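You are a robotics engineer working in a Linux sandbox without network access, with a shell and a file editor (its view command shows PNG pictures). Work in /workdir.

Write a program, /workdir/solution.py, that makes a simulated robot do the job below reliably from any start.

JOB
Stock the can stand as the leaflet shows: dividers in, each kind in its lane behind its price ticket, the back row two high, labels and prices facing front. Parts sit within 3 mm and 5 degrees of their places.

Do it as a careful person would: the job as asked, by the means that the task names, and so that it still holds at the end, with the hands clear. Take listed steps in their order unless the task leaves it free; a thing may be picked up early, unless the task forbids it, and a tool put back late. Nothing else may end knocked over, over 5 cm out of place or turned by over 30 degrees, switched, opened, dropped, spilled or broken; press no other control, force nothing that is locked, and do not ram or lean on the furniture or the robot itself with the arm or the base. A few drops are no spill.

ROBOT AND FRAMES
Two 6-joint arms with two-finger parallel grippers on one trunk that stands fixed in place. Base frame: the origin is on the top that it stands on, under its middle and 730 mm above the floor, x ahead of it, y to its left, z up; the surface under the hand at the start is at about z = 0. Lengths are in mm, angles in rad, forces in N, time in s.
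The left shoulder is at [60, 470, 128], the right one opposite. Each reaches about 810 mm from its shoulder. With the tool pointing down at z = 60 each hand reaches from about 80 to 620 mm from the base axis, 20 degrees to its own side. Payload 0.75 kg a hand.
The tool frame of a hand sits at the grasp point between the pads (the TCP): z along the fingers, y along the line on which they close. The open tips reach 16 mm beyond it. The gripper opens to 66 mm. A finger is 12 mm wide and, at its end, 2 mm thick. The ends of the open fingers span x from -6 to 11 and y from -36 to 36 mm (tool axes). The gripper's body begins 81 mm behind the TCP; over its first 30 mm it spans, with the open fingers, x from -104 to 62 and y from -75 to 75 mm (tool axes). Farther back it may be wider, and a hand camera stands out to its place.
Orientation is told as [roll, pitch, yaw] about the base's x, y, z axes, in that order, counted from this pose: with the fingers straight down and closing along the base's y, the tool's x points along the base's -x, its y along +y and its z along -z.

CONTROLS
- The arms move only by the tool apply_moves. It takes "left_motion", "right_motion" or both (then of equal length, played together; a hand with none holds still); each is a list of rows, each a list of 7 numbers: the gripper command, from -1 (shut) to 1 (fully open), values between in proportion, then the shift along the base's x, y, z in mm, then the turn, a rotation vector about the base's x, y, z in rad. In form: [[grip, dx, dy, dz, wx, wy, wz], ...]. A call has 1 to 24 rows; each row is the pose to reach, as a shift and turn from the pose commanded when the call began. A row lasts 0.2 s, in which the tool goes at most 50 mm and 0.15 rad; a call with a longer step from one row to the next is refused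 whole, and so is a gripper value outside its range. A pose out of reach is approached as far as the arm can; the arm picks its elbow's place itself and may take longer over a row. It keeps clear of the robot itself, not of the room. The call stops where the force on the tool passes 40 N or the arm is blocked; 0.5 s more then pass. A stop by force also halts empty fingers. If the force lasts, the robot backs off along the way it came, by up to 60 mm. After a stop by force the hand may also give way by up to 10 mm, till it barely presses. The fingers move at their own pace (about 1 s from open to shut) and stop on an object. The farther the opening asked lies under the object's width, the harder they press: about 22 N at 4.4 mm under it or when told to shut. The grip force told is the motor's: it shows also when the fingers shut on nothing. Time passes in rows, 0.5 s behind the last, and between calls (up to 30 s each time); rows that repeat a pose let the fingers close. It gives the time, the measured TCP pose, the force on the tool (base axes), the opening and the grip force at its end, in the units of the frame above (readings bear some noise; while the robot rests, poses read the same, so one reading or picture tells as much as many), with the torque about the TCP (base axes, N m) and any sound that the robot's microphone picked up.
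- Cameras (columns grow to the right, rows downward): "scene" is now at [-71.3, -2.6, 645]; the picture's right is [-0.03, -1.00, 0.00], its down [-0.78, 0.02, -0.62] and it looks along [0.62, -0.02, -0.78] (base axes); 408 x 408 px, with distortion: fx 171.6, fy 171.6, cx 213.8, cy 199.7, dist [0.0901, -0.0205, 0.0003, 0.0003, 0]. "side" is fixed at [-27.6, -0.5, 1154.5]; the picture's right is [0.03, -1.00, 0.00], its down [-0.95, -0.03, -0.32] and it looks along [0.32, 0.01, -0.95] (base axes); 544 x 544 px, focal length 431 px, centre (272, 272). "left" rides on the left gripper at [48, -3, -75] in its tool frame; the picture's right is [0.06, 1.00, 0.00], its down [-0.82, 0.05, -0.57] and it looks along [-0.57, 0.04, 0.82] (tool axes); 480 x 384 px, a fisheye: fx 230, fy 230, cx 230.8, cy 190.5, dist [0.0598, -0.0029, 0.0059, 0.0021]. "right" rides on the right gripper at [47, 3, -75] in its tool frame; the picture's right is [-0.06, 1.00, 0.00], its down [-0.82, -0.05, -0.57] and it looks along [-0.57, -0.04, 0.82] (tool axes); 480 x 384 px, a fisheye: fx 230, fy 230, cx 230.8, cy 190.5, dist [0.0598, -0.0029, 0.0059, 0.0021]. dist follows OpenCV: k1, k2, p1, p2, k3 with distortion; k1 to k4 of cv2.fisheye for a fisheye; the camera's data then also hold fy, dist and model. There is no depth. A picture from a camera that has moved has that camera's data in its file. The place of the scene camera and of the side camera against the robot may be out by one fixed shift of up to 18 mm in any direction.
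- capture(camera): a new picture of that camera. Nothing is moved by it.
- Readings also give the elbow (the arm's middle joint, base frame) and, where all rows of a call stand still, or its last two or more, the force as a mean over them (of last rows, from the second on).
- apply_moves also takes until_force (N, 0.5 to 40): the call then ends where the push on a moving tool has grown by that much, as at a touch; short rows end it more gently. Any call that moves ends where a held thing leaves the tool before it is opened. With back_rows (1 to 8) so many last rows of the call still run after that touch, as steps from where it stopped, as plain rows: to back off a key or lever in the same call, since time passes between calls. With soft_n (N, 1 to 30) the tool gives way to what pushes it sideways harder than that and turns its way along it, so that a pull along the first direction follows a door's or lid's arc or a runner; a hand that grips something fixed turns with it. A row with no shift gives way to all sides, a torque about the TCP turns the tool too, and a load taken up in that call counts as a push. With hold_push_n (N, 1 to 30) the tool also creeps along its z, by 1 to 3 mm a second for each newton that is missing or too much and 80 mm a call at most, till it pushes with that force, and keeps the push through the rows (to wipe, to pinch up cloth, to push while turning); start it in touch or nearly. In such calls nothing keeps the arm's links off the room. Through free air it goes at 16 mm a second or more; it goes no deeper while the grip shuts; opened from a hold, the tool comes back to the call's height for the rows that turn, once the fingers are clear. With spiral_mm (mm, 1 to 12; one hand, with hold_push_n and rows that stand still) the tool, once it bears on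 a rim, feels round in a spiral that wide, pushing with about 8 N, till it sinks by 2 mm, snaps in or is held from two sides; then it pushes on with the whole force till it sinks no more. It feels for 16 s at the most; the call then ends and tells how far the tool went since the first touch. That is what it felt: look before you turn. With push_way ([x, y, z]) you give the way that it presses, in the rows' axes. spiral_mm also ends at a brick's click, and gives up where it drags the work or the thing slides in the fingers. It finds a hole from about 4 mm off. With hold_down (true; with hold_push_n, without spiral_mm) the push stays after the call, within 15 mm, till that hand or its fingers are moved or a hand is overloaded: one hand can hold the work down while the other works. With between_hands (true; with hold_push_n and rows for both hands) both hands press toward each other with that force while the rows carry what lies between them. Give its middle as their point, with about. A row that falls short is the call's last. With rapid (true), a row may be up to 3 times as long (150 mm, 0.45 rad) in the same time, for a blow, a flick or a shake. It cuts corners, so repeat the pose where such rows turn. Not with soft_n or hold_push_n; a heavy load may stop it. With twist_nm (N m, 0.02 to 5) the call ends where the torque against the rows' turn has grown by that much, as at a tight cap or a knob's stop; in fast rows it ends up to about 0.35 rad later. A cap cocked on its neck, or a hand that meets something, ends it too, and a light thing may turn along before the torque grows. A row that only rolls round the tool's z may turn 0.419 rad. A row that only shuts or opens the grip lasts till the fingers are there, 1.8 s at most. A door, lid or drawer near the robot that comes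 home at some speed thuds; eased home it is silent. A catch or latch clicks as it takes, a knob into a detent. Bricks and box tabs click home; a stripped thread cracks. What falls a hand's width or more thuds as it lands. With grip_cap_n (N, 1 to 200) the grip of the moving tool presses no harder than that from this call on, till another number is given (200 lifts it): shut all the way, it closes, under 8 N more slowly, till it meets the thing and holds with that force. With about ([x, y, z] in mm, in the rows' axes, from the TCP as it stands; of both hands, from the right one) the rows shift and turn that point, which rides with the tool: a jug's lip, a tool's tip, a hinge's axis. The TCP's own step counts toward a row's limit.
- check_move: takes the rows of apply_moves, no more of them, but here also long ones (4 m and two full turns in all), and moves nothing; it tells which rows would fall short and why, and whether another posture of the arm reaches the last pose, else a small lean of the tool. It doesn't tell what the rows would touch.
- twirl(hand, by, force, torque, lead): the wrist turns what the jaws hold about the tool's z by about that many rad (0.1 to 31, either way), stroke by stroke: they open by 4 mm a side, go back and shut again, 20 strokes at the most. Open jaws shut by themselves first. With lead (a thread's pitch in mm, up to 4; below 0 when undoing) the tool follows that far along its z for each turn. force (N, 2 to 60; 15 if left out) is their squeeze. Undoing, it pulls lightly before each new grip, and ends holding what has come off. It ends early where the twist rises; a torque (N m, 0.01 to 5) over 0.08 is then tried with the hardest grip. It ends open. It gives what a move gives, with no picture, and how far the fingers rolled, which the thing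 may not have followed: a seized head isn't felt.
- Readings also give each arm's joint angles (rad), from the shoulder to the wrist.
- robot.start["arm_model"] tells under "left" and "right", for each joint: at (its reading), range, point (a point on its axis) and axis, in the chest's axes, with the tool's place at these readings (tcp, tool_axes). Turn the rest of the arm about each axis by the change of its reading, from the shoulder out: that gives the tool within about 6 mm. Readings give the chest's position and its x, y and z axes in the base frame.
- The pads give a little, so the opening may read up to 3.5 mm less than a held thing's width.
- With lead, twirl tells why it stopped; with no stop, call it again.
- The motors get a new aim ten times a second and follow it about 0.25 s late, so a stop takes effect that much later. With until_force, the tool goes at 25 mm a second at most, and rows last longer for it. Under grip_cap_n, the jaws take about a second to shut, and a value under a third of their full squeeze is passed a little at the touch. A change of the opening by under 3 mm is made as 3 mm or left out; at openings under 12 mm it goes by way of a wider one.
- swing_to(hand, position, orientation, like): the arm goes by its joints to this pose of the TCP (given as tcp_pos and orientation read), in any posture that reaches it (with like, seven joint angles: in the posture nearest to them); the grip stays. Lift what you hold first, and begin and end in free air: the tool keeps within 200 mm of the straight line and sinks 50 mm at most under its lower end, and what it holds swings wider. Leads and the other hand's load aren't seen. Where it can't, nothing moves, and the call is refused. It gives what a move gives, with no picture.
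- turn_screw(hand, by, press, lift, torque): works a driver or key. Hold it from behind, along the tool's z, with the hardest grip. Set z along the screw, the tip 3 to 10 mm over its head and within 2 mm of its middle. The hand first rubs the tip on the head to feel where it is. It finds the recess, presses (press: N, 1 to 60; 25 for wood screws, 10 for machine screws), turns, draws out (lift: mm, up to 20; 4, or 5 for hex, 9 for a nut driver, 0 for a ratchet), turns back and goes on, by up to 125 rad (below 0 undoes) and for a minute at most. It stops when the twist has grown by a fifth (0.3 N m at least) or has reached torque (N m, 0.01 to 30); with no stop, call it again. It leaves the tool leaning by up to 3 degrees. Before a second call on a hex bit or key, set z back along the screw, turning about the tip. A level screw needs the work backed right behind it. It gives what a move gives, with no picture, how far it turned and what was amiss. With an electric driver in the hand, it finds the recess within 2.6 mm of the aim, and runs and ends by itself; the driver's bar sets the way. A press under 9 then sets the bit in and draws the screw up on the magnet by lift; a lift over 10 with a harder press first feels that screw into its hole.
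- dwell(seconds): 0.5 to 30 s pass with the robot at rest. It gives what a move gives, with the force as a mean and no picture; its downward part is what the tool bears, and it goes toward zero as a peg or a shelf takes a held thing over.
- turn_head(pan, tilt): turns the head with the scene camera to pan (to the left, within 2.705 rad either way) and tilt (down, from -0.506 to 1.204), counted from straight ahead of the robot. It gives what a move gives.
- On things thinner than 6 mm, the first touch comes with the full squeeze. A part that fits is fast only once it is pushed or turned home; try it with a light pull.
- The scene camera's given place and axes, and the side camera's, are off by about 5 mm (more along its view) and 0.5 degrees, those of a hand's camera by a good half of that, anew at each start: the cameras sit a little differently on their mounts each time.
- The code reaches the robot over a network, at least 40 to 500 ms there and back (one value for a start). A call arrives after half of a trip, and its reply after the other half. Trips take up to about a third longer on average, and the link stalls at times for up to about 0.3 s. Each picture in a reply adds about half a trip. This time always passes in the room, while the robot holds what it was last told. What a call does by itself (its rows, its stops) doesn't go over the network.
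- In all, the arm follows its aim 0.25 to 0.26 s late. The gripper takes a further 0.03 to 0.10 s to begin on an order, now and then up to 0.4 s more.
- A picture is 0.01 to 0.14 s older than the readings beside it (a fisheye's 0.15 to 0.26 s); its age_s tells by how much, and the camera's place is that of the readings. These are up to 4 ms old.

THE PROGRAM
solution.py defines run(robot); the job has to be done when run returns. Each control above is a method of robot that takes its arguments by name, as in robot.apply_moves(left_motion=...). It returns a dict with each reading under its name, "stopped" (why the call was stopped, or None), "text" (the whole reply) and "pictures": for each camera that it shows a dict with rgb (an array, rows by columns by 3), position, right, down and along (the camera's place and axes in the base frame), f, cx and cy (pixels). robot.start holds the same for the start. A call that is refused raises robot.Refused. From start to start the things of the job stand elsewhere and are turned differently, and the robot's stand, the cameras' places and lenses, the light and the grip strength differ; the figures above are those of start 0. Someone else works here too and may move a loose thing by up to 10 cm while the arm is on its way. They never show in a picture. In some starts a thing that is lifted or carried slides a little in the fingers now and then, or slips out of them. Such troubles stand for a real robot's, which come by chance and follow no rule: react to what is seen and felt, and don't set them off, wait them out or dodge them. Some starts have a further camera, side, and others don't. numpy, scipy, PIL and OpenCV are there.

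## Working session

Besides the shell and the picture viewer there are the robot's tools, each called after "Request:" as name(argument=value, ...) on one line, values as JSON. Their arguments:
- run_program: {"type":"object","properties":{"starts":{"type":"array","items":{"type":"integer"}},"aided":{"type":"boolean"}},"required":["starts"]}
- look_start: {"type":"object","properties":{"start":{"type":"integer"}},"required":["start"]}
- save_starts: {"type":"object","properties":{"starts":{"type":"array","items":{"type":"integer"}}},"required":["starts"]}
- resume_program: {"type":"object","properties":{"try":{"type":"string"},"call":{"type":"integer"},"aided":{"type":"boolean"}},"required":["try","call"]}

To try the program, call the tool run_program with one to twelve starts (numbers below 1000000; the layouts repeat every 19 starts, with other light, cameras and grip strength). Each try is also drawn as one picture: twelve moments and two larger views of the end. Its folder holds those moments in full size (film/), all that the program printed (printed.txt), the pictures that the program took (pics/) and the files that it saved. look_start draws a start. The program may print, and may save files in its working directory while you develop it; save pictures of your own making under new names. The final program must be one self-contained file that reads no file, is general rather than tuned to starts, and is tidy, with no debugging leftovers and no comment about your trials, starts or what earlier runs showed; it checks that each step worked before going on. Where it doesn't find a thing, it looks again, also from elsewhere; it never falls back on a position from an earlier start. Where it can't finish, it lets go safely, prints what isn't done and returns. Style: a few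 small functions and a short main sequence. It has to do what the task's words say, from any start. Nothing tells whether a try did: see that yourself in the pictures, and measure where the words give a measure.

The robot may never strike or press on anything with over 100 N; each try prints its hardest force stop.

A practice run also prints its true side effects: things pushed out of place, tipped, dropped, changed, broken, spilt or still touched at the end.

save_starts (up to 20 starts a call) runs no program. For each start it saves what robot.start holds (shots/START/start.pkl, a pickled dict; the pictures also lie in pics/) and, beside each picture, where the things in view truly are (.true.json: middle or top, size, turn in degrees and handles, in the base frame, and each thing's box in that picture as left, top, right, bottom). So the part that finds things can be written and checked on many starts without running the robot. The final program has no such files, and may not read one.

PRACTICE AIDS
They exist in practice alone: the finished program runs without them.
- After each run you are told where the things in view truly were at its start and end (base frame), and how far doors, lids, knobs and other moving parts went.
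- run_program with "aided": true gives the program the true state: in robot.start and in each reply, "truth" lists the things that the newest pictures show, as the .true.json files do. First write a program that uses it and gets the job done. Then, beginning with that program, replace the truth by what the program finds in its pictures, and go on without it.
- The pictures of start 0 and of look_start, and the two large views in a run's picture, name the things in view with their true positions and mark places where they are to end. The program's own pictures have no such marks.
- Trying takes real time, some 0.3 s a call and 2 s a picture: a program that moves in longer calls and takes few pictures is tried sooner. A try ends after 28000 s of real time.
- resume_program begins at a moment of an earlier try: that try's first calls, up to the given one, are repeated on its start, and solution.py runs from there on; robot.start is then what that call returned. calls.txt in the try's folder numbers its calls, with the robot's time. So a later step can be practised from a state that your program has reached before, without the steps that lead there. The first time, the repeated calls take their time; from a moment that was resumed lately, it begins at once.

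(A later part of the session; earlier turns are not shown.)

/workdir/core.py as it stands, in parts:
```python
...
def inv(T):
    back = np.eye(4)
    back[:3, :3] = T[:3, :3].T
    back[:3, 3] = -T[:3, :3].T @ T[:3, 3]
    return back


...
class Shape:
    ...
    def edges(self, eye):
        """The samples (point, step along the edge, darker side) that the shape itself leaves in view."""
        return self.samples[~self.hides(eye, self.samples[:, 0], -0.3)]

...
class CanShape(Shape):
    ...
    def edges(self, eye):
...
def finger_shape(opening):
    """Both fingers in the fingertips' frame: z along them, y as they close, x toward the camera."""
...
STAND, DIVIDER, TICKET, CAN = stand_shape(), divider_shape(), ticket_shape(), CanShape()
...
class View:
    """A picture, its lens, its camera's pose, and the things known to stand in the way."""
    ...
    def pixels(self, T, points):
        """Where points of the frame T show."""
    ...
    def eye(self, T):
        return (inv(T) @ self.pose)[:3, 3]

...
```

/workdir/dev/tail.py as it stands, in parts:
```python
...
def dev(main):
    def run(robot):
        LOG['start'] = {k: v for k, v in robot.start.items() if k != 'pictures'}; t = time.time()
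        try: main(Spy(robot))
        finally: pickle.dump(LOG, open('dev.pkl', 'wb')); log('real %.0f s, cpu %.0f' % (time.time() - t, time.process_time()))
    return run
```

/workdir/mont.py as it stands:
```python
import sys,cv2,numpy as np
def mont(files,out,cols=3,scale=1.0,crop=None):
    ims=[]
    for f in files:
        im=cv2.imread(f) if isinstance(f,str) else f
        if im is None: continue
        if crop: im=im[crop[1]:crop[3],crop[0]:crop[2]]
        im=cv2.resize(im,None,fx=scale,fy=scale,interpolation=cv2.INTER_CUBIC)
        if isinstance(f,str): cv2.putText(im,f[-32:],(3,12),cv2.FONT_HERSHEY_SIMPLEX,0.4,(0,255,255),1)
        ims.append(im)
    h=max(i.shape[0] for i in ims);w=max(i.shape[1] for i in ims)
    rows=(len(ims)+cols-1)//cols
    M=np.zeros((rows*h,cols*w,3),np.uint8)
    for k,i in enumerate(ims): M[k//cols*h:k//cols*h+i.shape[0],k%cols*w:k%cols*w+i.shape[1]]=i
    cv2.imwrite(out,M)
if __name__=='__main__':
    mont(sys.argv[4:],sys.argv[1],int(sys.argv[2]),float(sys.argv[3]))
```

```bash
cd /workdir && cat runs/007_start1/dev.txt; grep -v glide runs/007_start9/dev.txt; ls runs/007_start1 runs/007_start1/pics
```

```text
[2 1s] base [-294.1    9.    -0. ]
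[3 5s]   glide left [-31.5 348.6 290. ] miss [-0.8 -1.1 -2.1  0.3  0.4 -0. ] op 65.9 F [-3.6, 3.2, -3.8]
[4 7s]   glide right [ -36.7 -331.4  290. ] miss [-1.5  0.   1.5  0.1 -0.2  0.1] op 65.9 F [5.0, 2.5, 4.3]
[6 10s]   glide left [  0. 130. 190.] miss [-1.5  0.7 -8.3  1.1  0.4 -0.1] op 65.9 F [-5.3, 8.1, -4.0]
[8 10s] look left sure sup 0.83 amt 534 bias [ 0.5 -0.3 -0.1  0.  -0.  -0. ] jump [-3.1 23.5 -0.1  0.1 -0.5  1.6]
[9 15s]   glide left [ 10. 150. 170.] miss [ 1.2 -2.9  1.7 -1.   0.8 -0.1] op 65.9 F [0.6, -2.2, 4.1]
[10 15s] look left sure sup 0.79 amt 671 bias [-0.1  0.   0.1  0.  -0.   0. ] jump [-1.  -0.7  0.1 -0.   0.   0. ]
[11 19s]   glide left [-10.  70. 160.] miss [  0.    2.2 -12.1   1.9   0.3  -0.1] op 65.9 F [-3.4, 10.3, -3.8]
[12 19s] look left sure sup 0.79 amt 751 bias [ 0.1 -0.  -0.   0.   0.  -0. ] jump [-1.9 -0.   0.5 -0.3  0.1  0. ]
[12 19s] state [-297.2   29.5] 0.11933549000068663 [ 0.   0.   0.1 -0.5 -0.2  1.1] [0.2 0.5 0. ]
[13 22s]   glide left [-20. 230. 200.] miss [ 1.1 -3.4 -0.8  0.6  0.   0.4] op 65.9 F [5.3, -8.1, 1.9]
[14 22s] look left sure sup 0.84 amt 325 bias [ 0.1  0.1 -0.4 -0.  -0.   0. ] jump [-1.   0.5  0.7  0.1  0.   0. ]
[15 25s]   glide left [-40. 230. 130.] miss [-0.6  3.6  1.7  0.3  0.6 -0.4] op 65.9 F [5.5, -7.6, 1.0]
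[16 25s] look left sure sup 0.80 amt 232 bias [-0.1  0.2 -0.  -0.  -0.  -0.1] jump [ 0.1  0.4 -0.6 -0.  -0.   0.2]
[17 28s]   glide left [  0. 400. 230.] miss [-1.9  0.1  1.6 -0.7 -0.2  0.4] op 65.9 F [-0.6, -0.7, -4.9]
[18 28s] look left sure sup 0.71 amt 201 bias [-0.  -0.4 -0.2  0.1 -0.  -0. ] jump [-0.  -0.7  0.8 -0.2  0.  -0.1]
[19 30s]   glide left [-60. 400. 160.] miss [ 0.5  0.7  6.1 -1.  -0.8 -0. ] op 65.9 F [5.3, -2.4, 3.4]
[20 30s] look left sure sup 0.70 amt 104 bias [-0.1 -0.   0.   0.   0.  -0.1] jump [-0.1  0.7  0.   0.1 -0.1  0.1]
[21 34s]   glide left [ 20. 330. 170.] miss [-1.7  1.  -1.5  1.7 -0.3 -0.4] op 65.9 F [-5.2, 5.5, -2.7]
[22 34s] look left UNSURE sup 0.00 amt 0 bias [-0.  0.  0. -0. -0.  0.] jump [-0.1  0.9  0.6  0.  -0.  -0. ]
[23 38s]   glide left [ 60. 420. 170.] miss [-1.9 -0.4 -2.  -0.2  1.8  0.4] op 65.9 F [-7.3, 0.4, -4.1]
[24 38s] look left sure sup 0.46 amt 184 bias [-0.   0.3 -0.1 -0.  -0.1 -0. ] jump [-0.4  0.3  0.8 -0.1 -0.2  0.1]
[25 42s]   glide left [100. 440. 170.] miss [ 2.2 -0.1 -3.4 -0.4  1.5  0.5] op 65.9 F [-7.9, 1.4, -2.7]
[26 42s] look left sure sup 0.51 amt 280 bias [ 0.1  0.4 -0.1 -0.  -0.  -0.1] jump [-1.2  0.4  0.4  0.1 -0.   0.1]
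[27 44s]   glide left [101.  440.3 247. ] miss [ 2.7 -0.5 -6.7  0.5  1.4 -0.3] op 65.9 F [-8.4, 1.8, -5.1]
[28 47s]   glide left [-38.3 369.4 290. ] miss [ 4.7 -1.9 -1.9  0.3  0.5 -0.5] op 65.9 F [5.5, -2.9, 4.4]
[29 50s]   glide right [   0. -130.  190.] miss [-2.6 -1.3 -5.9 -1.1  0.2  0.1] op 65.9 F [-3.3, -6.2, -1.9]
[31 50s] look right sure sup 0.85 amt 595 bias [ 0.1 -0.2 -0.  -0.   0.   0. ] jump [-3.  -1.7 -0.1  0.7  1.4  0.2]
[32 54s]   glide right [  10. -150.  170.] miss [-0.2  2.   1.2  0.7  1.1 -0.1] op 65.9 F [5.1, 7.0, 1.4]
[33 54s] look right sure sup 0.81 amt 608 bias [ 0.2 -0.  -0.4 -0.  -0.  -0. ] jump [ 0.2 -0.9  0.8  0.2  0.1 -0. ]
[34 59s]   glide right [-10. -70. 160.] miss [ 0.6 -1.9 -6.4 -2.3 -0.2  0.2] op 65.9 F [-2.3, -7.2, -3.1]
[35 59s] look right sure sup 0.88 amt 754 bias [-0.1 -0.   0.4  0.   0.   0. ] jump [ 1.  -0.1 -1.  -0.2  0.2 -0.1]
[35 59s] state [-296.5   29. ] 0.12373331612863023 [-0.8 -0.1  0.   1.7  0.6 -1.3] [0.5 0.4 0.2]
[36 62s]   glide right [ -20. -230.  200.] miss [ 1.2  4.3  1.1  0.1 -0.3 -0.1] op 65.9 F [4.5, 5.0, 1.9]
[37 62s] look right sure sup 0.84 amt 393 bias [-0.  -0.2 -0.2 -0.  -0.   0. ] jump [-0.7 -0.4  0.5  0.2  0.1 -0. ]
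[38 64s]   glide right [ -40. -230.  130.] miss [-1.6 -1.3  1.5 -0.   0.3  0.1] op 65.9 F [4.3, 4.4, 0.9]
[39 64s] look right sure sup 0.86 amt 282 bias [-0.1 -0.4  0.   0.1  0.   0.1] jump [-0.  -0.7 -0.5 -0.2 -0.1 -0.2]
[40 67s]   glide right [   0. -400.  230.] miss [ 1.   0.5 -0.   0.4  0.2 -0.2] op 65.9 F [-5.4, -0.7, -2.6]
[41 67s] look right sure sup 0.76 amt 250 bias [-0.2  0.1 -0.3 -0.1 -0.1  0. ] jump [ 0.1 -0.2  0.2  0.2 -0.  -0. ]
[42 70s]   glide right [ -60. -400.  160.] miss [ 0.8 -0.8  4.1  0.4 -0.7  0.2] op 65.9 F [3.2, 2.7, 4.2]
[43 70s] look right sure sup 0.78 amt 159 bias [-0.4 -0.  -0.2 -0.  -0.1  0.1] jump [ 0.2 -0.3 -0.6  0.1 -0.1 -0.2]
[44 73s]   glide right [  20. -330.  170.] miss [-1.6 -0.6 -4.3 -1.   0.2 -0.2] op 65.9 F [-4.8, -4.7, -3.0]
[45 73s] look right UNSURE sup 0.00 amt 0 bias [ 0. -0.  0.  0. -0. -0.] jump [-1.   0.5 -0.6  0.   0.2 -0. ]
[46 78s]   glide right [  60. -420.  170.] miss [-0.4  1.8 -1.9  0.8  1.7 -0.1] op 65.9 F [-5.4, 0.3, -2.6]
[47 78s] look right sure sup 0.55 amt 197 bias [-0.1 -0.1 -0.1  0.  -0.1 -0. ] jump [ 0.9 -0.  -0.1  0.1 -0.1  0.1]
[48 82s]   glide right [ 100. -440.  170.] miss [ 1.3 -0.5 -5.1  0.3  1.3 -0.1] op 65.9 F [-6.5, -0.2, -2.8]
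[49 82s] look right sure sup 0.64 amt 277 bias [ 0.3 -0.2  0.1  0.1 -0.   0. ] jump [ 0.7 -0.5 -0.  -0.1  0.   0.1]
[50 84s]   glide right [ 102.  -440.9  244.9] miss [ 2.9 -0.5 -5.1  0.   1.1  0.3] op 65.9 F [-6.7, -0.5, -4.0]
[51 88s]   glide right [ -35.8 -311.9  290. ] miss [ 3.8  0.  -1.  -0.9  0.6 -0.1] op 65.9 F [2.2, 1.7, -1.9]
[51 88s] real 67 s, cpu 4
[2 1s] base [-286.9   34.6    0. ]
[8 9s] look left sure sup 0.78 amt 607 bias [-0.4 -0.3 -0.1  0.  -0.  -0. ] jump [-11.8  -5.3   0.5  -0.1   0.8   2.6]
[10 12s] look left sure sup 0.81 amt 632 bias [ 0.1  0.1  0.  -0.  -0.   0.1] jump [ 1.9  0.6 -0.5 -0.2 -0.1 -0.1]
[12 16s] look left sure sup 0.80 amt 747 bias [-0.2 -0.1  0.2  0.1 -0.   0. ] jump [ 0.3 -0.1 -0.2 -0.2  0.  -0. ]
[12 16s] state [-294.2   29.5] 0.43382557477235745 [ 0.  -0.  -0.   0.8  0.3  2.1] [ 0.3 -0.6  0.1]
[14 18s] look left sure sup 0.87 amt 317 bias [-0.2  0.1 -0.5  0.1 -0.1  0. ] jump [ 0.1  0.3  0.9 -0.  -0.1 -0. ]
[16 20s] look left sure sup 0.82 amt 228 bias [-0.1  0.1 -0.2  0.  -0.  -0. ] jump [-0.2  0.1 -0.4  0.1 -0.   0.2]
[18 22s] look left sure sup 0.69 amt 186 bias [-0.2 -0.  -0.1  0.1 -0.  -0. ] jump [ 0.3 -0.1  0.3 -0.1  0.  -0. ]
[20 24s] look left sure sup 0.64 amt 95 bias [-0.1 -0.1 -0.   0.  -0.  -0. ] jump [-0.1  0.  -0.1 -0.  -0.  -0. ]
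[22 26s] look left UNSURE sup 0.00 amt 0 bias [ 0. -0. -0. -0.  0.  0.] jump [-1.2 -0.6 -0.2  0.1 -0.1 -0. ]
[24 31s] look left sure sup 0.58 amt 163 bias [ 0.1  0.2  0.  -0.  -0.1  0. ] jump [ 1.   0.1  0.3 -0.1 -0.  -0. ]
[26 33s] look left sure sup 0.62 amt 280 bias [ 0.1  0.1  0.  -0.   0.  -0. ] jump [ 1.4 -1.2  0.2  0.1  0.1  0.1]
[31 40s] look right sure sup 0.80 amt 586 bias [-0.2 -0.1 -0.3  0.  -0.  -0. ] jump [ 2.5 -3.8  0.3 -2.2 -2.5  1. ]
[33 43s] look right sure sup 0.81 amt 657 bias [-0.2 -0.1  0.1  0.1  0.  -0. ] jump [-0.5  0.4 -0.8 -0.1 -0.1  0.1]
[35 47s] look right sure sup 0.82 amt 743 bias [ 0.1  0.   0.1  0.  -0.   0.1] jump [-0.6  0.4 -0.2  0.  -0.1 -0.2]
[35 47s] state [-297.4   33.1] 0.009489362220875201 [ 0.8  0.2 -0.2 -3.3  0.1 -0.3] [0.2 0.1 0.1]
[37 50s] look right sure sup 0.84 amt 343 bias [-0.2 -0.  -0.4  0.  -0.1  0. ] jump [ 0.3 -0.2  0.1 -0.  -0.   0.1]
[39 51s] look right sure sup 0.83 amt 256 bias [ 0.2 -0.4 -0.   0.1  0.   0. ] jump [-0.3 -0.5 -0.7 -0.1  0.2 -0.1]
[41 54s] look right sure sup 0.72 amt 231 bias [-0.1 -0.  -0.1  0.1 -0.1 -0. ] jump [ 0.6  0.5 -0.3 -0.1 -0.1  0. ]
[43 55s] look right sure sup 0.72 amt 135 bias [-0.2 -0.4  0.   0.1 -0.   0.1] jump [ 0.  -0.4 -0.7  0.1  0.1 -0.1]
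[45 58s] look right UNSURE sup 0.00 amt 0 bias [ 0.  0. -0.  0. -0. -0.] jump [ 0.4  0.1 -0.2  0.1 -0.   0.1]
[47 62s] look right sure sup 0.50 amt 177 bias [ 0.1 -0.1 -0.2  0.1  0.  -0. ] jump [-0.7 -0.7  0.1 -0.1 -0.1 -0.1]
[49 65s] look right sure sup 0.62 amt 279 bias [ 0.  -0.2 -0.3  0.   0.1  0.1] jump [-0.2  0.1 -0.1 -0.1  0.  -0.1]
[51 70s] real 57 s, cpu 4
runs/007_start1:
calls.txt
dev.pkl
dev.txt
film
film.png
pics
printed.txt
solution.py

runs/007_start1/pics:
000_left.json
000_left.png
000_right.json
000_right.png
000_scene.json
000_scene.png
000_side.json
000_side.png
002_scene.json
002_scene.png
006_scene.json
006_scene.png
008_left.json
008_left.png
009_left.json
009_left.png
012_left.json
012_left.png
014_left.json
014_left.png
017_left.json
017_left.png
019_left.json
019_left.png
022_left.json
022_left.png
024_left.json
024_left.png
027_left.json
027_left.png
029_left.json
029_left.png
032_left.json
032_left.png
038_right.json
038_right.png
039_right.json
039_right.png
041_right.json
041_right.png
044_right.json
044_right.png
047_right.json
047_right.png
049_right.json
049_right.png
052_right.json
052_right.png
054_right.json
054_right.png
057_right.json
057_right.png
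060_right.json
060_right.png
062_right.json
062_right.png
```

View /workdir/runs/007_start1/film.png

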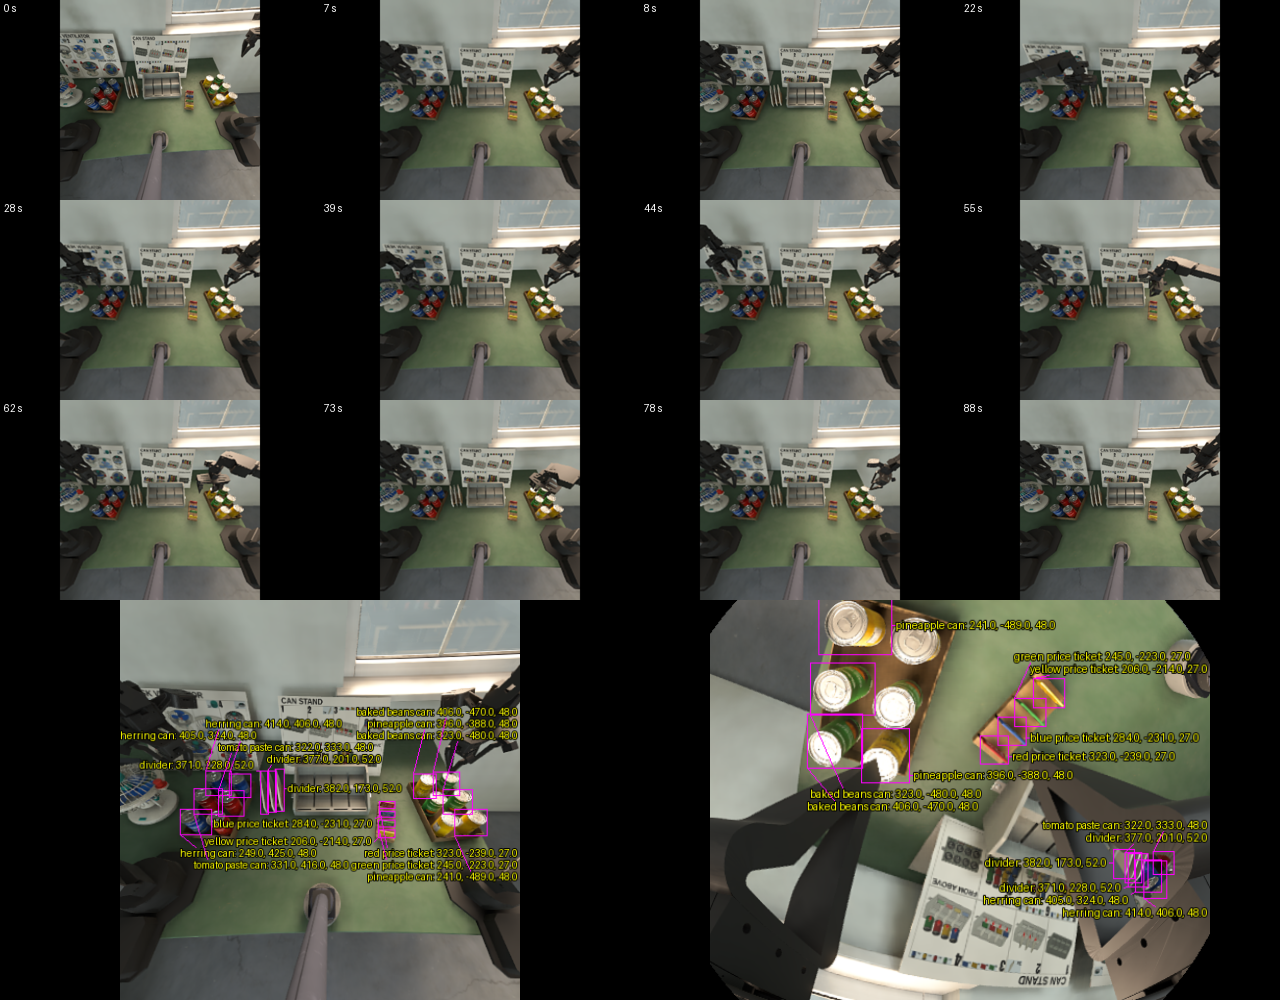

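```bash
cd /workdir && cat > load.py <<'E'
import pickle,glob,cv2,numpy as np,os
import core
from core import *
np.set_printoptions(precision=1,suppress=True,linewidth=170)
SH=dict(STAND=STAND,CAN=CAN,DIVIDER=DIVIDER,TICKET=TICKET)
def load(run):
    L=pickle.load(open(run+'/dev.pkl','rb'))
    fs=sorted([f for f in glob.glob(run+'/pics/*.png') if not os.path.basename(f).startswith('000_')],key=lambda f:int(os.path.basename(f).split('_')[0]))
    fs=fs[len(fs)-len(L['views']):]
    for f,v in zip(fs,L['views']):
        assert v['cam'] in f; v['file']=f
    return L
def view(rec):
    p=dict(rec['pic']); p['rgb']=cv2.imread(rec['file'])[...,::-1].copy()
    v=View(p)
    if rec.get('pose') is not None: v.pose=rec['pose']
    v.around=[((k,i),SH[s],P,g) if s!='STAND' else (STAND,STAND,P,g) for i,(s,P,g,k) in enumerate(rec['around'])]
    if 'mount' in rec:
        v.in_hand=[('arm',finger_shape(rec['opening']),inv(rec['mount']),1.5)]
        if rec.get('held'): v.in_hand.append(('held',SH[rec['held'][0]],inv(rec['mount'])@rec['held'][1],2.0))
    v.rec=rec
    return v
def draw(v,items,scale=2,flip=True,text=None):
    im=cv2.resize(v.rgb[...,::-1],None,fx=scale,fy=scale,interpolation=cv2.INTER_CUBIC)
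    for shape,T,col in items:
        s=shape.edges(v.eye(T))[:,0]
        for u in v.pixels(T,s):
            x,y=((u+.5)*scale-.5).round().astype(int)
            if 0<=x<im.shape[1] and 0<=y<im.shape[0]: im[y,x]=col
    if flip and v.fisheye: im=im[::-1,::-1].copy()
    if text: cv2.putText(im,text,(3,14),cv2.FONT_HERSHEY_SIMPLEX,0.5,(0,255,255),1)
    return im
E
python3 - <<'E'
from load import *
from mont import mont
L=load('runs/007_start1')
vs=[v for v in L['views'] if v['cam']!='scene']
print(len(vs))
mont([draw(view(r),[],1) for r in vs[4:10]+vs[15:21]],'v/a.png',3)
E
```

```text
22
```

View /workdir/v/a.png

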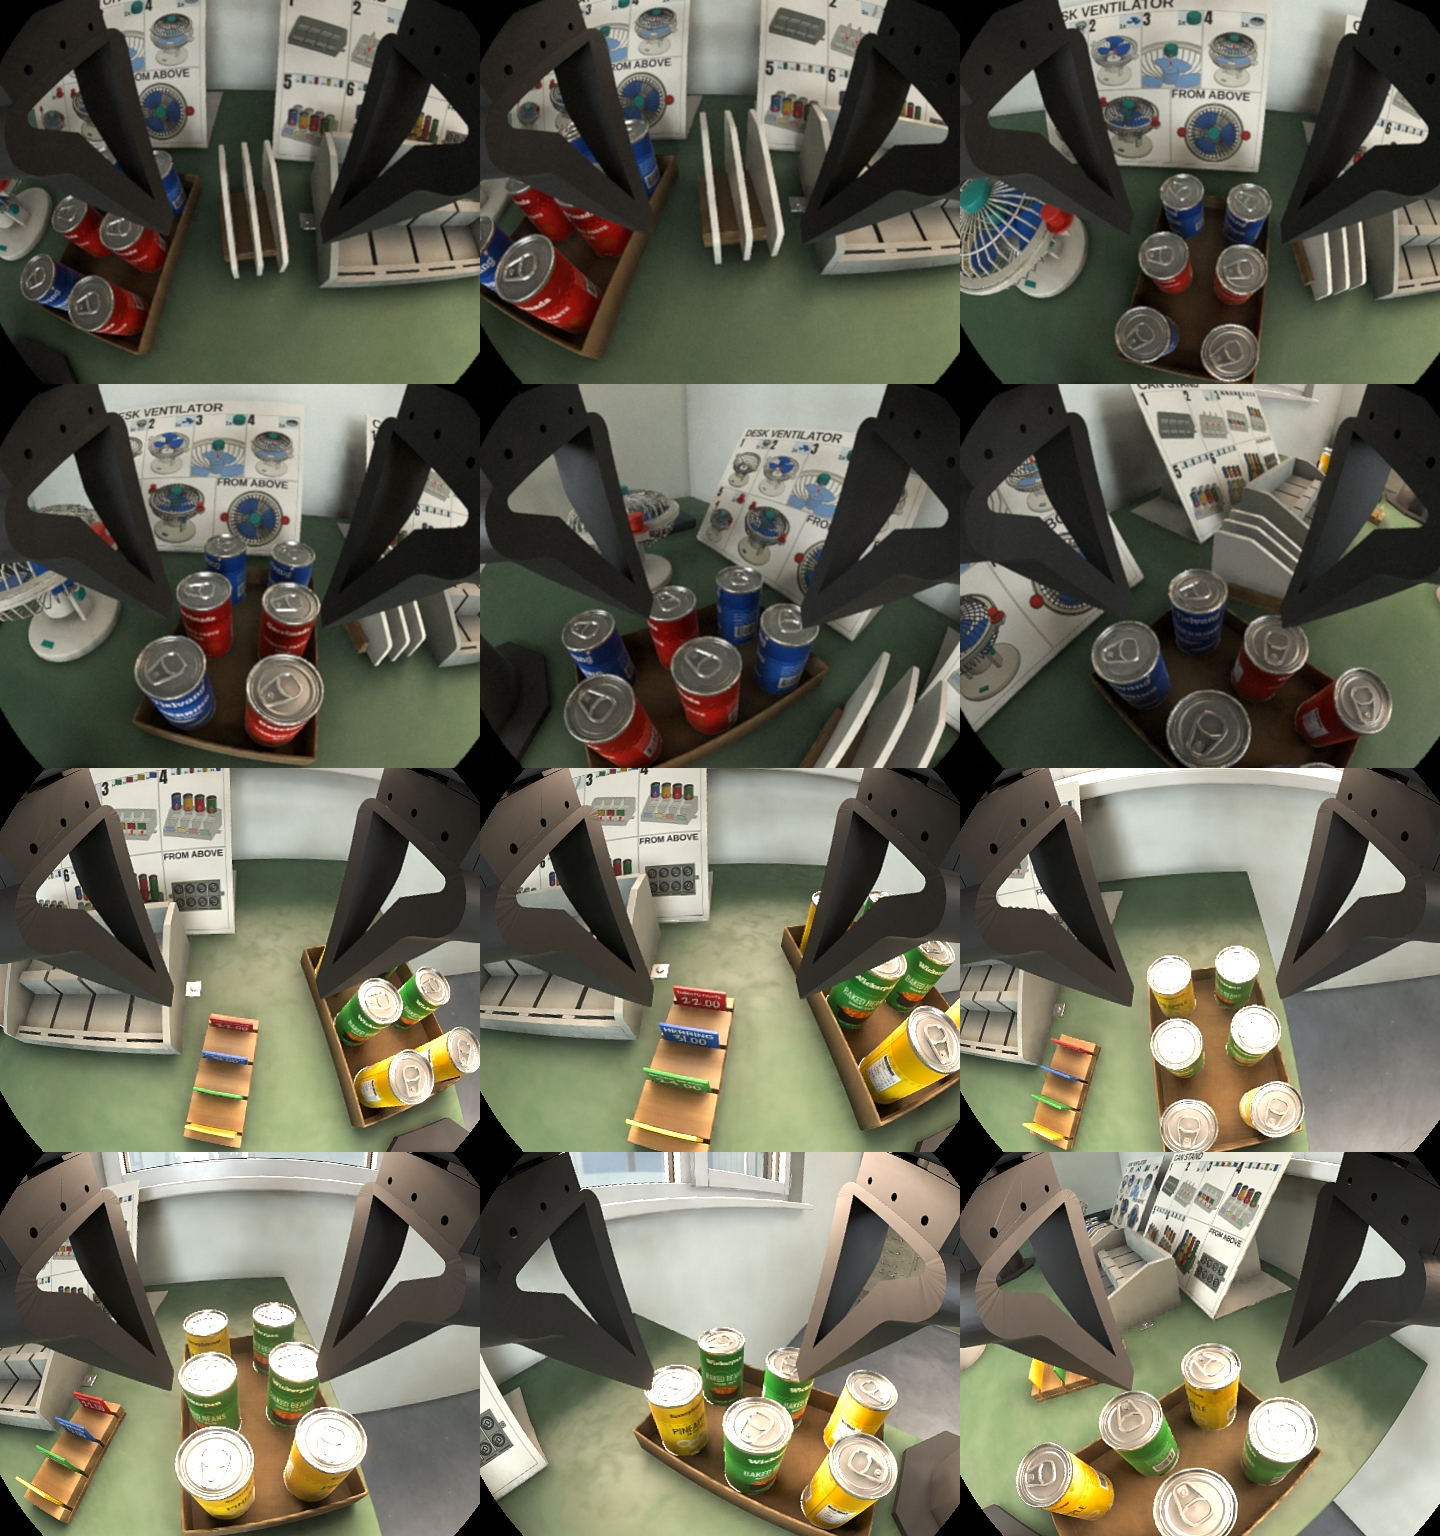

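Request:
run_program(starts=[0,4,10,14,5,7], aided=true)

```text
start 0: the program ran to its end; ended at 76 s after 51 calls; force stops 0; side effects: none; picture: runs/008_start0/film.png
truly, at the start (base frame, mm): divider middle [401.0, 224.0, 52.0], turned -102.0 degrees; divider middle [396.0, 197.0, 52.0], turned -102.0 degrees; divider middle [390.0, 169.0, 52.0], turned -102.0 degrees; blue price ticket middle [357.0, -237.0, 27.0], turned -107.0 degrees; yellow price ticket middle [280.0, -214.0, 27.0], turned -107.0 degrees; red price ticket middle [395.0, -248.0, 27.0], turned -107.0 degrees; green price ticket middle [318.0, -225.0, 27.0], turned -107.0 degrees; herring can middle [222.0, 390.0, 48.0], turned -57.0 degrees; pineapple can middle [353.0, -453.0, 48.0], turned -62.0 degrees; tomato paste can middle [304.0, 306.0, 48.0], turned -89.0 degrees; baked beans can middle [435.0, -462.0, 48.0], turned -120.0 degrees; herring can middle [387.0, 305.0, 48.0], turned -140.0 degrees; pineapple can middle [527.0, -389.0, 48.0], turned -109.0 degrees; tomato paste can middle [305.0, 389.0, 48.0], turned -101.0 degrees; baked beans can middle [518.0, -471.0, 48.0], turned -146.0 degrees; herring can middle [388.0, 388.0, 48.0], turned -140.0 degrees
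truly, at the end (base frame, mm): divider middle [401.0, 224.0, 52.0], turned -102.0 degrees; divider middle [396.0, 197.0, 52.0], turned -102.0 degrees; divider middle [390.0, 169.0, 52.0], turned -102.0 degrees; blue price ticket middle [357.0, -237.0, 27.0], turned -107.0 degrees; yellow price ticket middle [280.0, -214.0, 27.0], turned -107.0 degrees; red price ticket middle [395.0, -248.0, 27.0], turned -107.0 degrees; green price ticket middle [318.0, -225.0, 27.0], turned -107.0 degrees; herring can middle [222.0, 390.0, 48.0], turned -57.0 degrees; pineapple can middle [353.0, -453.0, 48.0], turned -62.0 degrees; tomato paste can middle [304.0, 306.0, 48.0], turned -89.0 degrees; baked beans can middle [435.0, -462.0, 48.0], turned -120.0 degrees; herring can middle [387.0, 305.0, 48.0], turned -140.0 degrees; pineapple can middle [527.0, -389.0, 48.0], turned -109.0 degrees; tomato paste can middle [305.0, 389.0, 48.0], turned -101.0 degrees; baked beans can middle [518.0, -471.0, 48.0], turned -146.0 degrees; herring can middle [388.0, 388.0, 48.0], turned -140.0 degrees

start 4: the program ran to its end; ended at 77 s after 51 calls; force stops 0; side effects: none; picture: runs/008_start4/film.png
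truly, at the start (base frame, mm): divider middle [396.0, 179.0, 52.0], turned -95.0 degrees; divider middle [393.0, 151.0, 52.0], turned -95.0 degrees; divider middle [391.0, 123.0, 52.0], turned -95.0 degrees; blue price ticket middle [284.0, -292.0, 27.0], turned -93.0 degrees; yellow price ticket middle [204.0, -288.0, 27.0], turned -93.0 degrees; red price ticket middle [324.0, -294.0, 27.0], turned -93.0 degrees; green price ticket middle [244.0, -290.0, 27.0], turned -93.0 degrees; herring can middle [243.0, 390.0, 48.0], turned -73.0 degrees; pineapple can middle [421.0, -495.0, 48.0], turned -59.0 degrees; tomato paste can middle [299.0, 287.0, 48.0], turned -105.0 degrees; baked beans can middle [504.0, -500.0, 48.0], turned -117.0 degrees; herring can middle [378.0, 264.0, 48.0], turned -156.0 degrees; pineapple can middle [592.0, -421.0, 48.0], turned -106.0 degrees; tomato paste can middle [322.0, 367.0, 48.0], turned -117.0 degrees; baked beans can middle [587.0, -504.0, 48.0], turned -143.0 degrees; herring can middle [402.0, 343.0, 48.0], turned -156.0 degrees
truly, at the end (base frame, mm): divider middle [396.0, 179.0, 52.0], turned -95.0 degrees; divider middle [393.0, 151.0, 52.0], turned -95.0 degrees; divider middle [391.0, 123.0, 52.0], turned -95.0 degrees; blue price ticket middle [284.0, -292.0, 27.0], turned -93.0 degrees; yellow price ticket middle [204.0, -288.0, 27.0], turned -93.0 degrees; red price ticket middle [324.0, -294.0, 27.0], turned -93.0 degrees; green price ticket middle [244.0, -290.0, 27.0], turned -93.0 degrees; herring can middle [243.0, 390.0, 48.0], turned -73.0 degrees; pineapple can middle [421.0, -495.0, 48.0], turned -59.0 degrees; tomato paste can middle [299.0, 287.0, 48.0], turned -105.0 degrees; baked beans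 can middle [504.0, -500.0, 48.0], turned -117.0 degrees; herring can middle [378.0, 264.0, 48.0], turned -156.0 degrees; pineapple can middle [592.0, -421.0, 48.0], turned -106.0 degrees; tomato paste can middle [322.0, 367.0, 48.0], turned -117.0 degrees; baked beans can middle [587.0, -504.0, 48.0], turned -143.0 degrees; herring can middle [402.0, 343.0, 48.0], turned -156.0 degrees

start 10: the program ran to its end; ended at 64 s after 51 calls; force stops 0; side effects: none; picture: runs/008_start10/film.png
truly, at the start (base frame, mm): divider middle [319.0, 126.0, 52.0], turned -75.0 degrees; divider middle [326.0, 99.0, 52.0], turned -75.0 degrees; divider middle [334.0, 72.0, 52.0], turned -75.0 degrees; blue price ticket middle [262.0, -306.0, 27.0], turned -113.0 degrees; yellow price ticket middle [188.0, -274.0, 27.0], turned -113.0 degrees; red price ticket middle [299.0, -322.0, 27.0], turned -113.0 degrees; green price ticket middle [225.0, -290.0, 27.0], turned -113.0 degrees; herring can middle [248.0, 324.0, 48.0], turned -52.0 degrees; pineapple can middle [290.0, -549.0, 48.0], turned -50.0 degrees; tomato paste can middle [337.0, 248.0, 48.0], turned -84.0 degrees; baked beans can middle [372.0, -540.0, 48.0], turned -107.0 degrees; herring can middle [420.0, 255.0, 48.0], turned -134.0 degrees; pineapple can middle [445.0, -448.0, 48.0], turned -96.0 degrees; tomato paste can middle [331.0, 331.0, 48.0], turned -95.0 degrees; baked beans can middle [455.0, -530.0, 48.0], turned -133.0 degrees; herring can middle [413.0, 337.0, 48.0], turned -135.0 degrees
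truly, at the end (base frame, mm): divider middle [319.0, 126.0, 52.0], turned -75.0 degrees; divider middle [326.0, 99.0, 52.0], turned -75.0 degrees; divider middle [334.0, 72.0, 52.0], turned -75.0 degrees; blue price ticket middle [262.0, -306.0, 27.0], turned -113.0 degrees; yellow price ticket middle [188.0, -274.0, 27.0], turned -113.0 degrees; red price ticket middle [299.0, -322.0, 27.0], turned -113.0 degrees; green price ticket middle [225.0, -290.0, 27.0], turned -113.0 degrees; herring can middle [248.0, 324.0, 48.0], turned -52.0 degrees; pineapple can middle [290.0, -549.0, 48.0], turned -50.0 degrees; tomato paste can middle [337.0, 248.0, 48.0], turned -84.0 degrees; baked beans can middle [372.0, -540.0, 48.0], turned -107.0 degrees; herring can middle [420.0, 255.0, 48.0], turned -134.0 degrees; pineapple can middle [445.0, -448.0, 48.0], turned -96.0 degrees; tomato paste can middle [331.0, 331.0, 48.0], turned -95.0 degrees; baked beans can middle [455.0, -530.0, 48.0], turned -133.0 degrees; herring can middle [413.0, 337.0, 48.0], turned -135.0 degrees

start 14: the program ran to its end; ended at 70 s after 51 calls; force stops 0; side effects: none; picture: runs/008_start14/film.png
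truly, at the start (base frame, mm): divider middle [351.0, 214.0, 52.0], turned -86.0 degrees; divider middle [354.0, 186.0, 52.0], turned -86.0 degrees; divider middle [356.0, 158.0, 52.0], turned -86.0 degrees; blue price ticket middle [393.0, -260.0, 27.0], turned -108.0 degrees; yellow price ticket middle [317.0, -236.0, 27.0], turned -108.0 degrees; red price ticket middle [432.0, -273.0, 27.0], turned -108.0 degrees; green price ticket middle [355.0, -248.0, 27.0], turned -108.0 degrees; herring can middle [247.0, 422.0, 48.0], turned -60.0 degrees; pineapple can middle [273.0, -455.0, 48.0], turned -56.0 degrees; tomato paste can middle [325.0, 335.0, 48.0], turned -92.0 degrees; baked beans can middle [356.0, -454.0, 48.0], turned -113.0 degrees; herring can middle [408.0, 330.0, 48.0], turned -142.0 degrees; pineapple can middle [438.0, -371.0, 48.0], turned -103.0 degrees; tomato paste can middle [330.0, 418.0, 48.0], turned -103.0 degrees; baked beans can middle [439.0, -454.0, 48.0], turned -140.0 degrees; herring can middle [413.0, 413.0, 48.0], turned -143.0 degrees
truly, at the end (base frame, mm): divider middle [351.0, 214.0, 52.0], turned -86.0 degrees; divider middle [354.0, 186.0, 52.0], turned -86.0 degrees; divider middle [356.0, 158.0, 52.0], turned -86.0 degrees; blue price ticket middle [393.0, -260.0, 27.0], turned -108.0 degrees; yellow price ticket middle [317.0, -236.0, 27.0], turned -108.0 degrees; red price ticket middle [432.0, -273.0, 27.0], turned -108.0 degrees; green price ticket middle [355.0, -248.0, 27.0], turned -108.0 degrees; herring can middle [247.0, 422.0, 48.0], turned -60.0 degrees; pineapple can middle [273.0, -455.0, 48.0], turned -56.0 degrees; tomato paste can middle [325.0, 335.0, 48.0], turned -92.0 degrees; baked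 beans can middle [356.0, -454.0, 48.0], turned -113.0 degrees; herring can middle [408.0, 330.0, 48.0], turned -142.0 degrees; pineapple can middle [438.0, -371.0, 48.0], turned -103.0 degrees; tomato paste can middle [330.0, 418.0, 48.0], turned -103.0 degrees; baked beans can middle [439.0, -454.0, 48.0], turned -140.0 degrees; herring can middle [413.0, 413.0, 48.0], turned -143.0 degrees

start 5: the program ran to its end; ended at 82 s after 51 calls; force stops 0; side effects: none; picture: runs/008_start5/film.png
truly, at the start (base frame, mm): divider middle [447.0, 181.0, 52.0], turned -101.0 degrees; divider middle [442.0, 154.0, 52.0], turned -101.0 degrees; divider middle [436.0, 126.0, 52.0], turned -101.0 degrees; blue price ticket middle [306.0, -287.0, 27.0], turned -95.0 degrees; yellow price ticket middle [226.0, -281.0, 27.0], turned -95.0 degrees; red price ticket middle [345.0, -290.0, 27.0], turned -95.0 degrees; green price ticket middle [266.0, -284.0, 27.0], turned -95.0 degrees; herring can middle [283.0, 371.0, 48.0], turned -64.0 degrees; pineapple can middle [279.0, -508.0, 48.0], turned -65.0 degrees; tomato paste can middle [354.0, 277.0, 48.0], turned -96.0 degrees; baked beans can middle [361.0, -520.0, 48.0], turned -122.0 degrees; herring can middle [436.0, 266.0, 48.0], turned -147.0 degrees; pineapple can middle [455.0, -451.0, 48.0], turned -112.0 degrees; tomato paste can middle [365.0, 359.0, 48.0], turned -108.0 degrees; baked beans can middle [443.0, -533.0, 48.0], turned -149.0 degrees; herring can middle [447.0, 348.0, 48.0], turned -147.0 degrees
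truly, at the end (base frame, mm): divider middle [447.0, 181.0, 52.0], turned -101.0 degrees; divider middle [442.0, 154.0, 52.0], turned -101.0 degrees; divider middle [436.0, 126.0, 52.0], turned -101.0 degrees; blue price ticket middle [306.0, -287.0, 27.0], turned -95.0 degrees; yellow price ticket middle [226.0, -281.0, 27.0], turned -95.0 degrees; red price ticket middle [345.0, -290.0, 27.0], turned -95.0 degrees; green price ticket middle [266.0, -284.0, 27.0], turned -95.0 degrees; herring can middle [283.0, 371.0, 48.0], turned -64.0 degrees; pineapple can middle [279.0, -508.0, 48.0], turned -65.0 degrees; tomato paste can middle [354.0, 277.0, 48.0], turned -96.0 degrees; baked beans can middle [361.0, -520.0, 48.0], turned -122.0 degrees; herring can middle [436.0, 266.0, 48.0], turned -147.0 degrees; pineapple can middle [455.0, -451.0, 48.0], turned -112.0 degrees; tomato paste can middle [365.0, 359.0, 48.0], turned -108.0 degrees; baked beans can middle [443.0, -533.0, 48.0], turned -149.0 degrees; herring can middle [447.0, 348.0, 48.0], turned -147.0 degrees

start 7: the program ran to its end; ended at 71 s after 51 calls; force stops 0; side effects: none; picture: runs/008_start7/film.png
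truly, at the start (base frame, mm): divider middle [383.0, 159.0, 52.0], turned -85.0 degrees; divider middle [385.0, 131.0, 52.0], turned -85.0 degrees; divider middle [388.0, 103.0, 52.0], turned -85.0 degrees; blue price ticket middle [302.0, -333.0, 27.0], turned -91.0 degrees; yellow price ticket middle [222.0, -332.0, 27.0], turned -91.0 degrees; red price ticket middle [342.0, -334.0, 27.0], turned -91.0 degrees; green price ticket middle [262.0, -333.0, 27.0], turned -91.0 degrees; herring can middle [269.0, 358.0, 48.0], turned -51.0 degrees; pineapple can middle [255.0, -505.0, 48.0], turned -56.0 degrees; tomato paste can middle [359.0, 282.0, 48.0], turned -83.0 degrees; baked beans can middle [338.0, -505.0, 48.0], turned -113.0 degrees; herring can middle [442.0, 290.0, 48.0], turned -134.0 degrees; pineapple can middle [420.0, -421.0, 48.0], turned -102.0 degrees; tomato paste can middle [352.0, 365.0, 48.0], turned -95.0 degrees; baked beans can middle [421.0, -504.0, 48.0], turned -140.0 degrees; herring can middle [434.0, 373.0, 48.0], turned -134.0 degrees
truly, at the end (base frame, mm): divider middle [383.0, 159.0, 52.0], turned -85.0 degrees; divider middle [385.0, 131.0, 52.0], turned -85.0 degrees; divider middle [388.0, 103.0, 52.0], turned -85.0 degrees; blue price ticket middle [302.0, -333.0, 27.0], turned -91.0 degrees; yellow price ticket middle [222.0, -332.0, 27.0], turned -91.0 degrees; red price ticket middle [342.0, -334.0, 27.0], turned -91.0 degrees; green price ticket middle [262.0, -333.0, 27.0], turned -91.0 degrees; herring can middle [269.0, 358.0, 48.0], turned -51.0 degrees; pineapple can middle [255.0, -505.0, 48.0], turned -56.0 degrees; tomato paste can middle [359.0, 282.0, 48.0], turned -83.0 degrees; baked beans can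 middle [338.0, -505.0, 48.0], turned -113.0 degrees; herring can middle [442.0, 290.0, 48.0], turned -134.0 degrees; pineapple can middle [420.0, -421.0, 48.0], turned -102.0 degrees; tomato paste can middle [352.0, 365.0, 48.0], turned -95.0 degrees; baked beans can middle [421.0, -504.0, 48.0], turned -140.0 degrees; herring can middle [434.0, 373.0, 48.0], turned -134.0 degrees
```

```bash
cd /workdir
grep -h -E "state|UNSURE|real|TEXT" runs/008_start*/dev.txt | grep -v "amt 0" | cut -c1-150
python3 - <<'E'
from load import *
from mont import mont
ims=[]
for s in 0,4,10,14,5,7:
    L=load(f'runs/008_start{s}')
    vs=[v for v in L['views'] if v['cam']!='scene']
    ims+=[draw(view(vs[i]),[],1,text=str(s)) for i in (4,7,15,18)]
mont(ims,'v/a.png',4,0.75)
E
```

```text
[12 17s] state [-298.9   28.3] 0.4265559101112172 [ 0.1  0.1 -0.   0.1 -1.2  0.8] [ 0.7  0.2 -0. ]
[35 51s] state [-298.    29.1] 0.4954737955589894 [-0.3  0.2 -0.  -1.3  1.1  0.8] [ 0.1  0.4 -0.1]
[51 76s] real 67 s, cpu 4
[12 15s] state [-287.6  139.4] 0.06349362040766485 [-0.3 -0.6  0.3  4.6 -0.6  4. ] [-1.  -0.3  0.8]
[35 43s] state [-294.4  132.8] 0.03433997133326689 [-1.2 -0.6  0.6  1.4  1.1 -0.1] [ 0.7 -0.8  0. ]
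[51 64s] real 64 s, cpu 4
[12 16s] state [-294.   31.] 0.5771485162364753 [-0.2 -0.1  0.1  1.7 -0.2 -0.5] [-0.8 -0.1  0. ]
[35 47s] state [-293.8   31.1] 0.6011240739622933 [ 0.   0.2  0.1 -2.6  2.4  5. ] [-0.6  0.3 -0.2]
[51 70s] real 67 s, cpu 4
[12 18s] state [-297.5   81.4] -0.4481424027903125 [-0.1  0.1  0.1 -1.   1.1  0.2] [-0.8  0.2  0.1]
[35 52s] state [-293.2   79.1] -0.004712572724776234 [-1.2 -0.5  0.2  2.9  1.3 -0.1] [-0.2 -0.1  0.7]
[51 77s] real 70 s, cpu 4
[12 18s] state [-294.6   82.8] 0.21443274176556715 [ 0.2 -0.1  0.   0.9 -0.6 -2.6] [ 0.2 -1.1 -0.1]
[35 55s] state [-297.7   80.1] 0.11393401237622523 [-1.5 -0.4  0.4  3.5 -0.2 -4.1] [ 1.1 -0.1 -0.1]
[51 82s] real 71 s, cpu 4
[12 17s] state [-299.6   79.7] -0.6097486724469604 [ 0.  -0.1 -0.  -1.4  0.2  0.6] [-0.3  0.1  0.1]
[35 48s] state [-298.2   78.4] -0.17841273732544258 [-0.3  0.   0.   1.7 -1.  -5.2] [ 0.1  0.1 -0.2]
[51 71s] real 66 s, cpu 4
```

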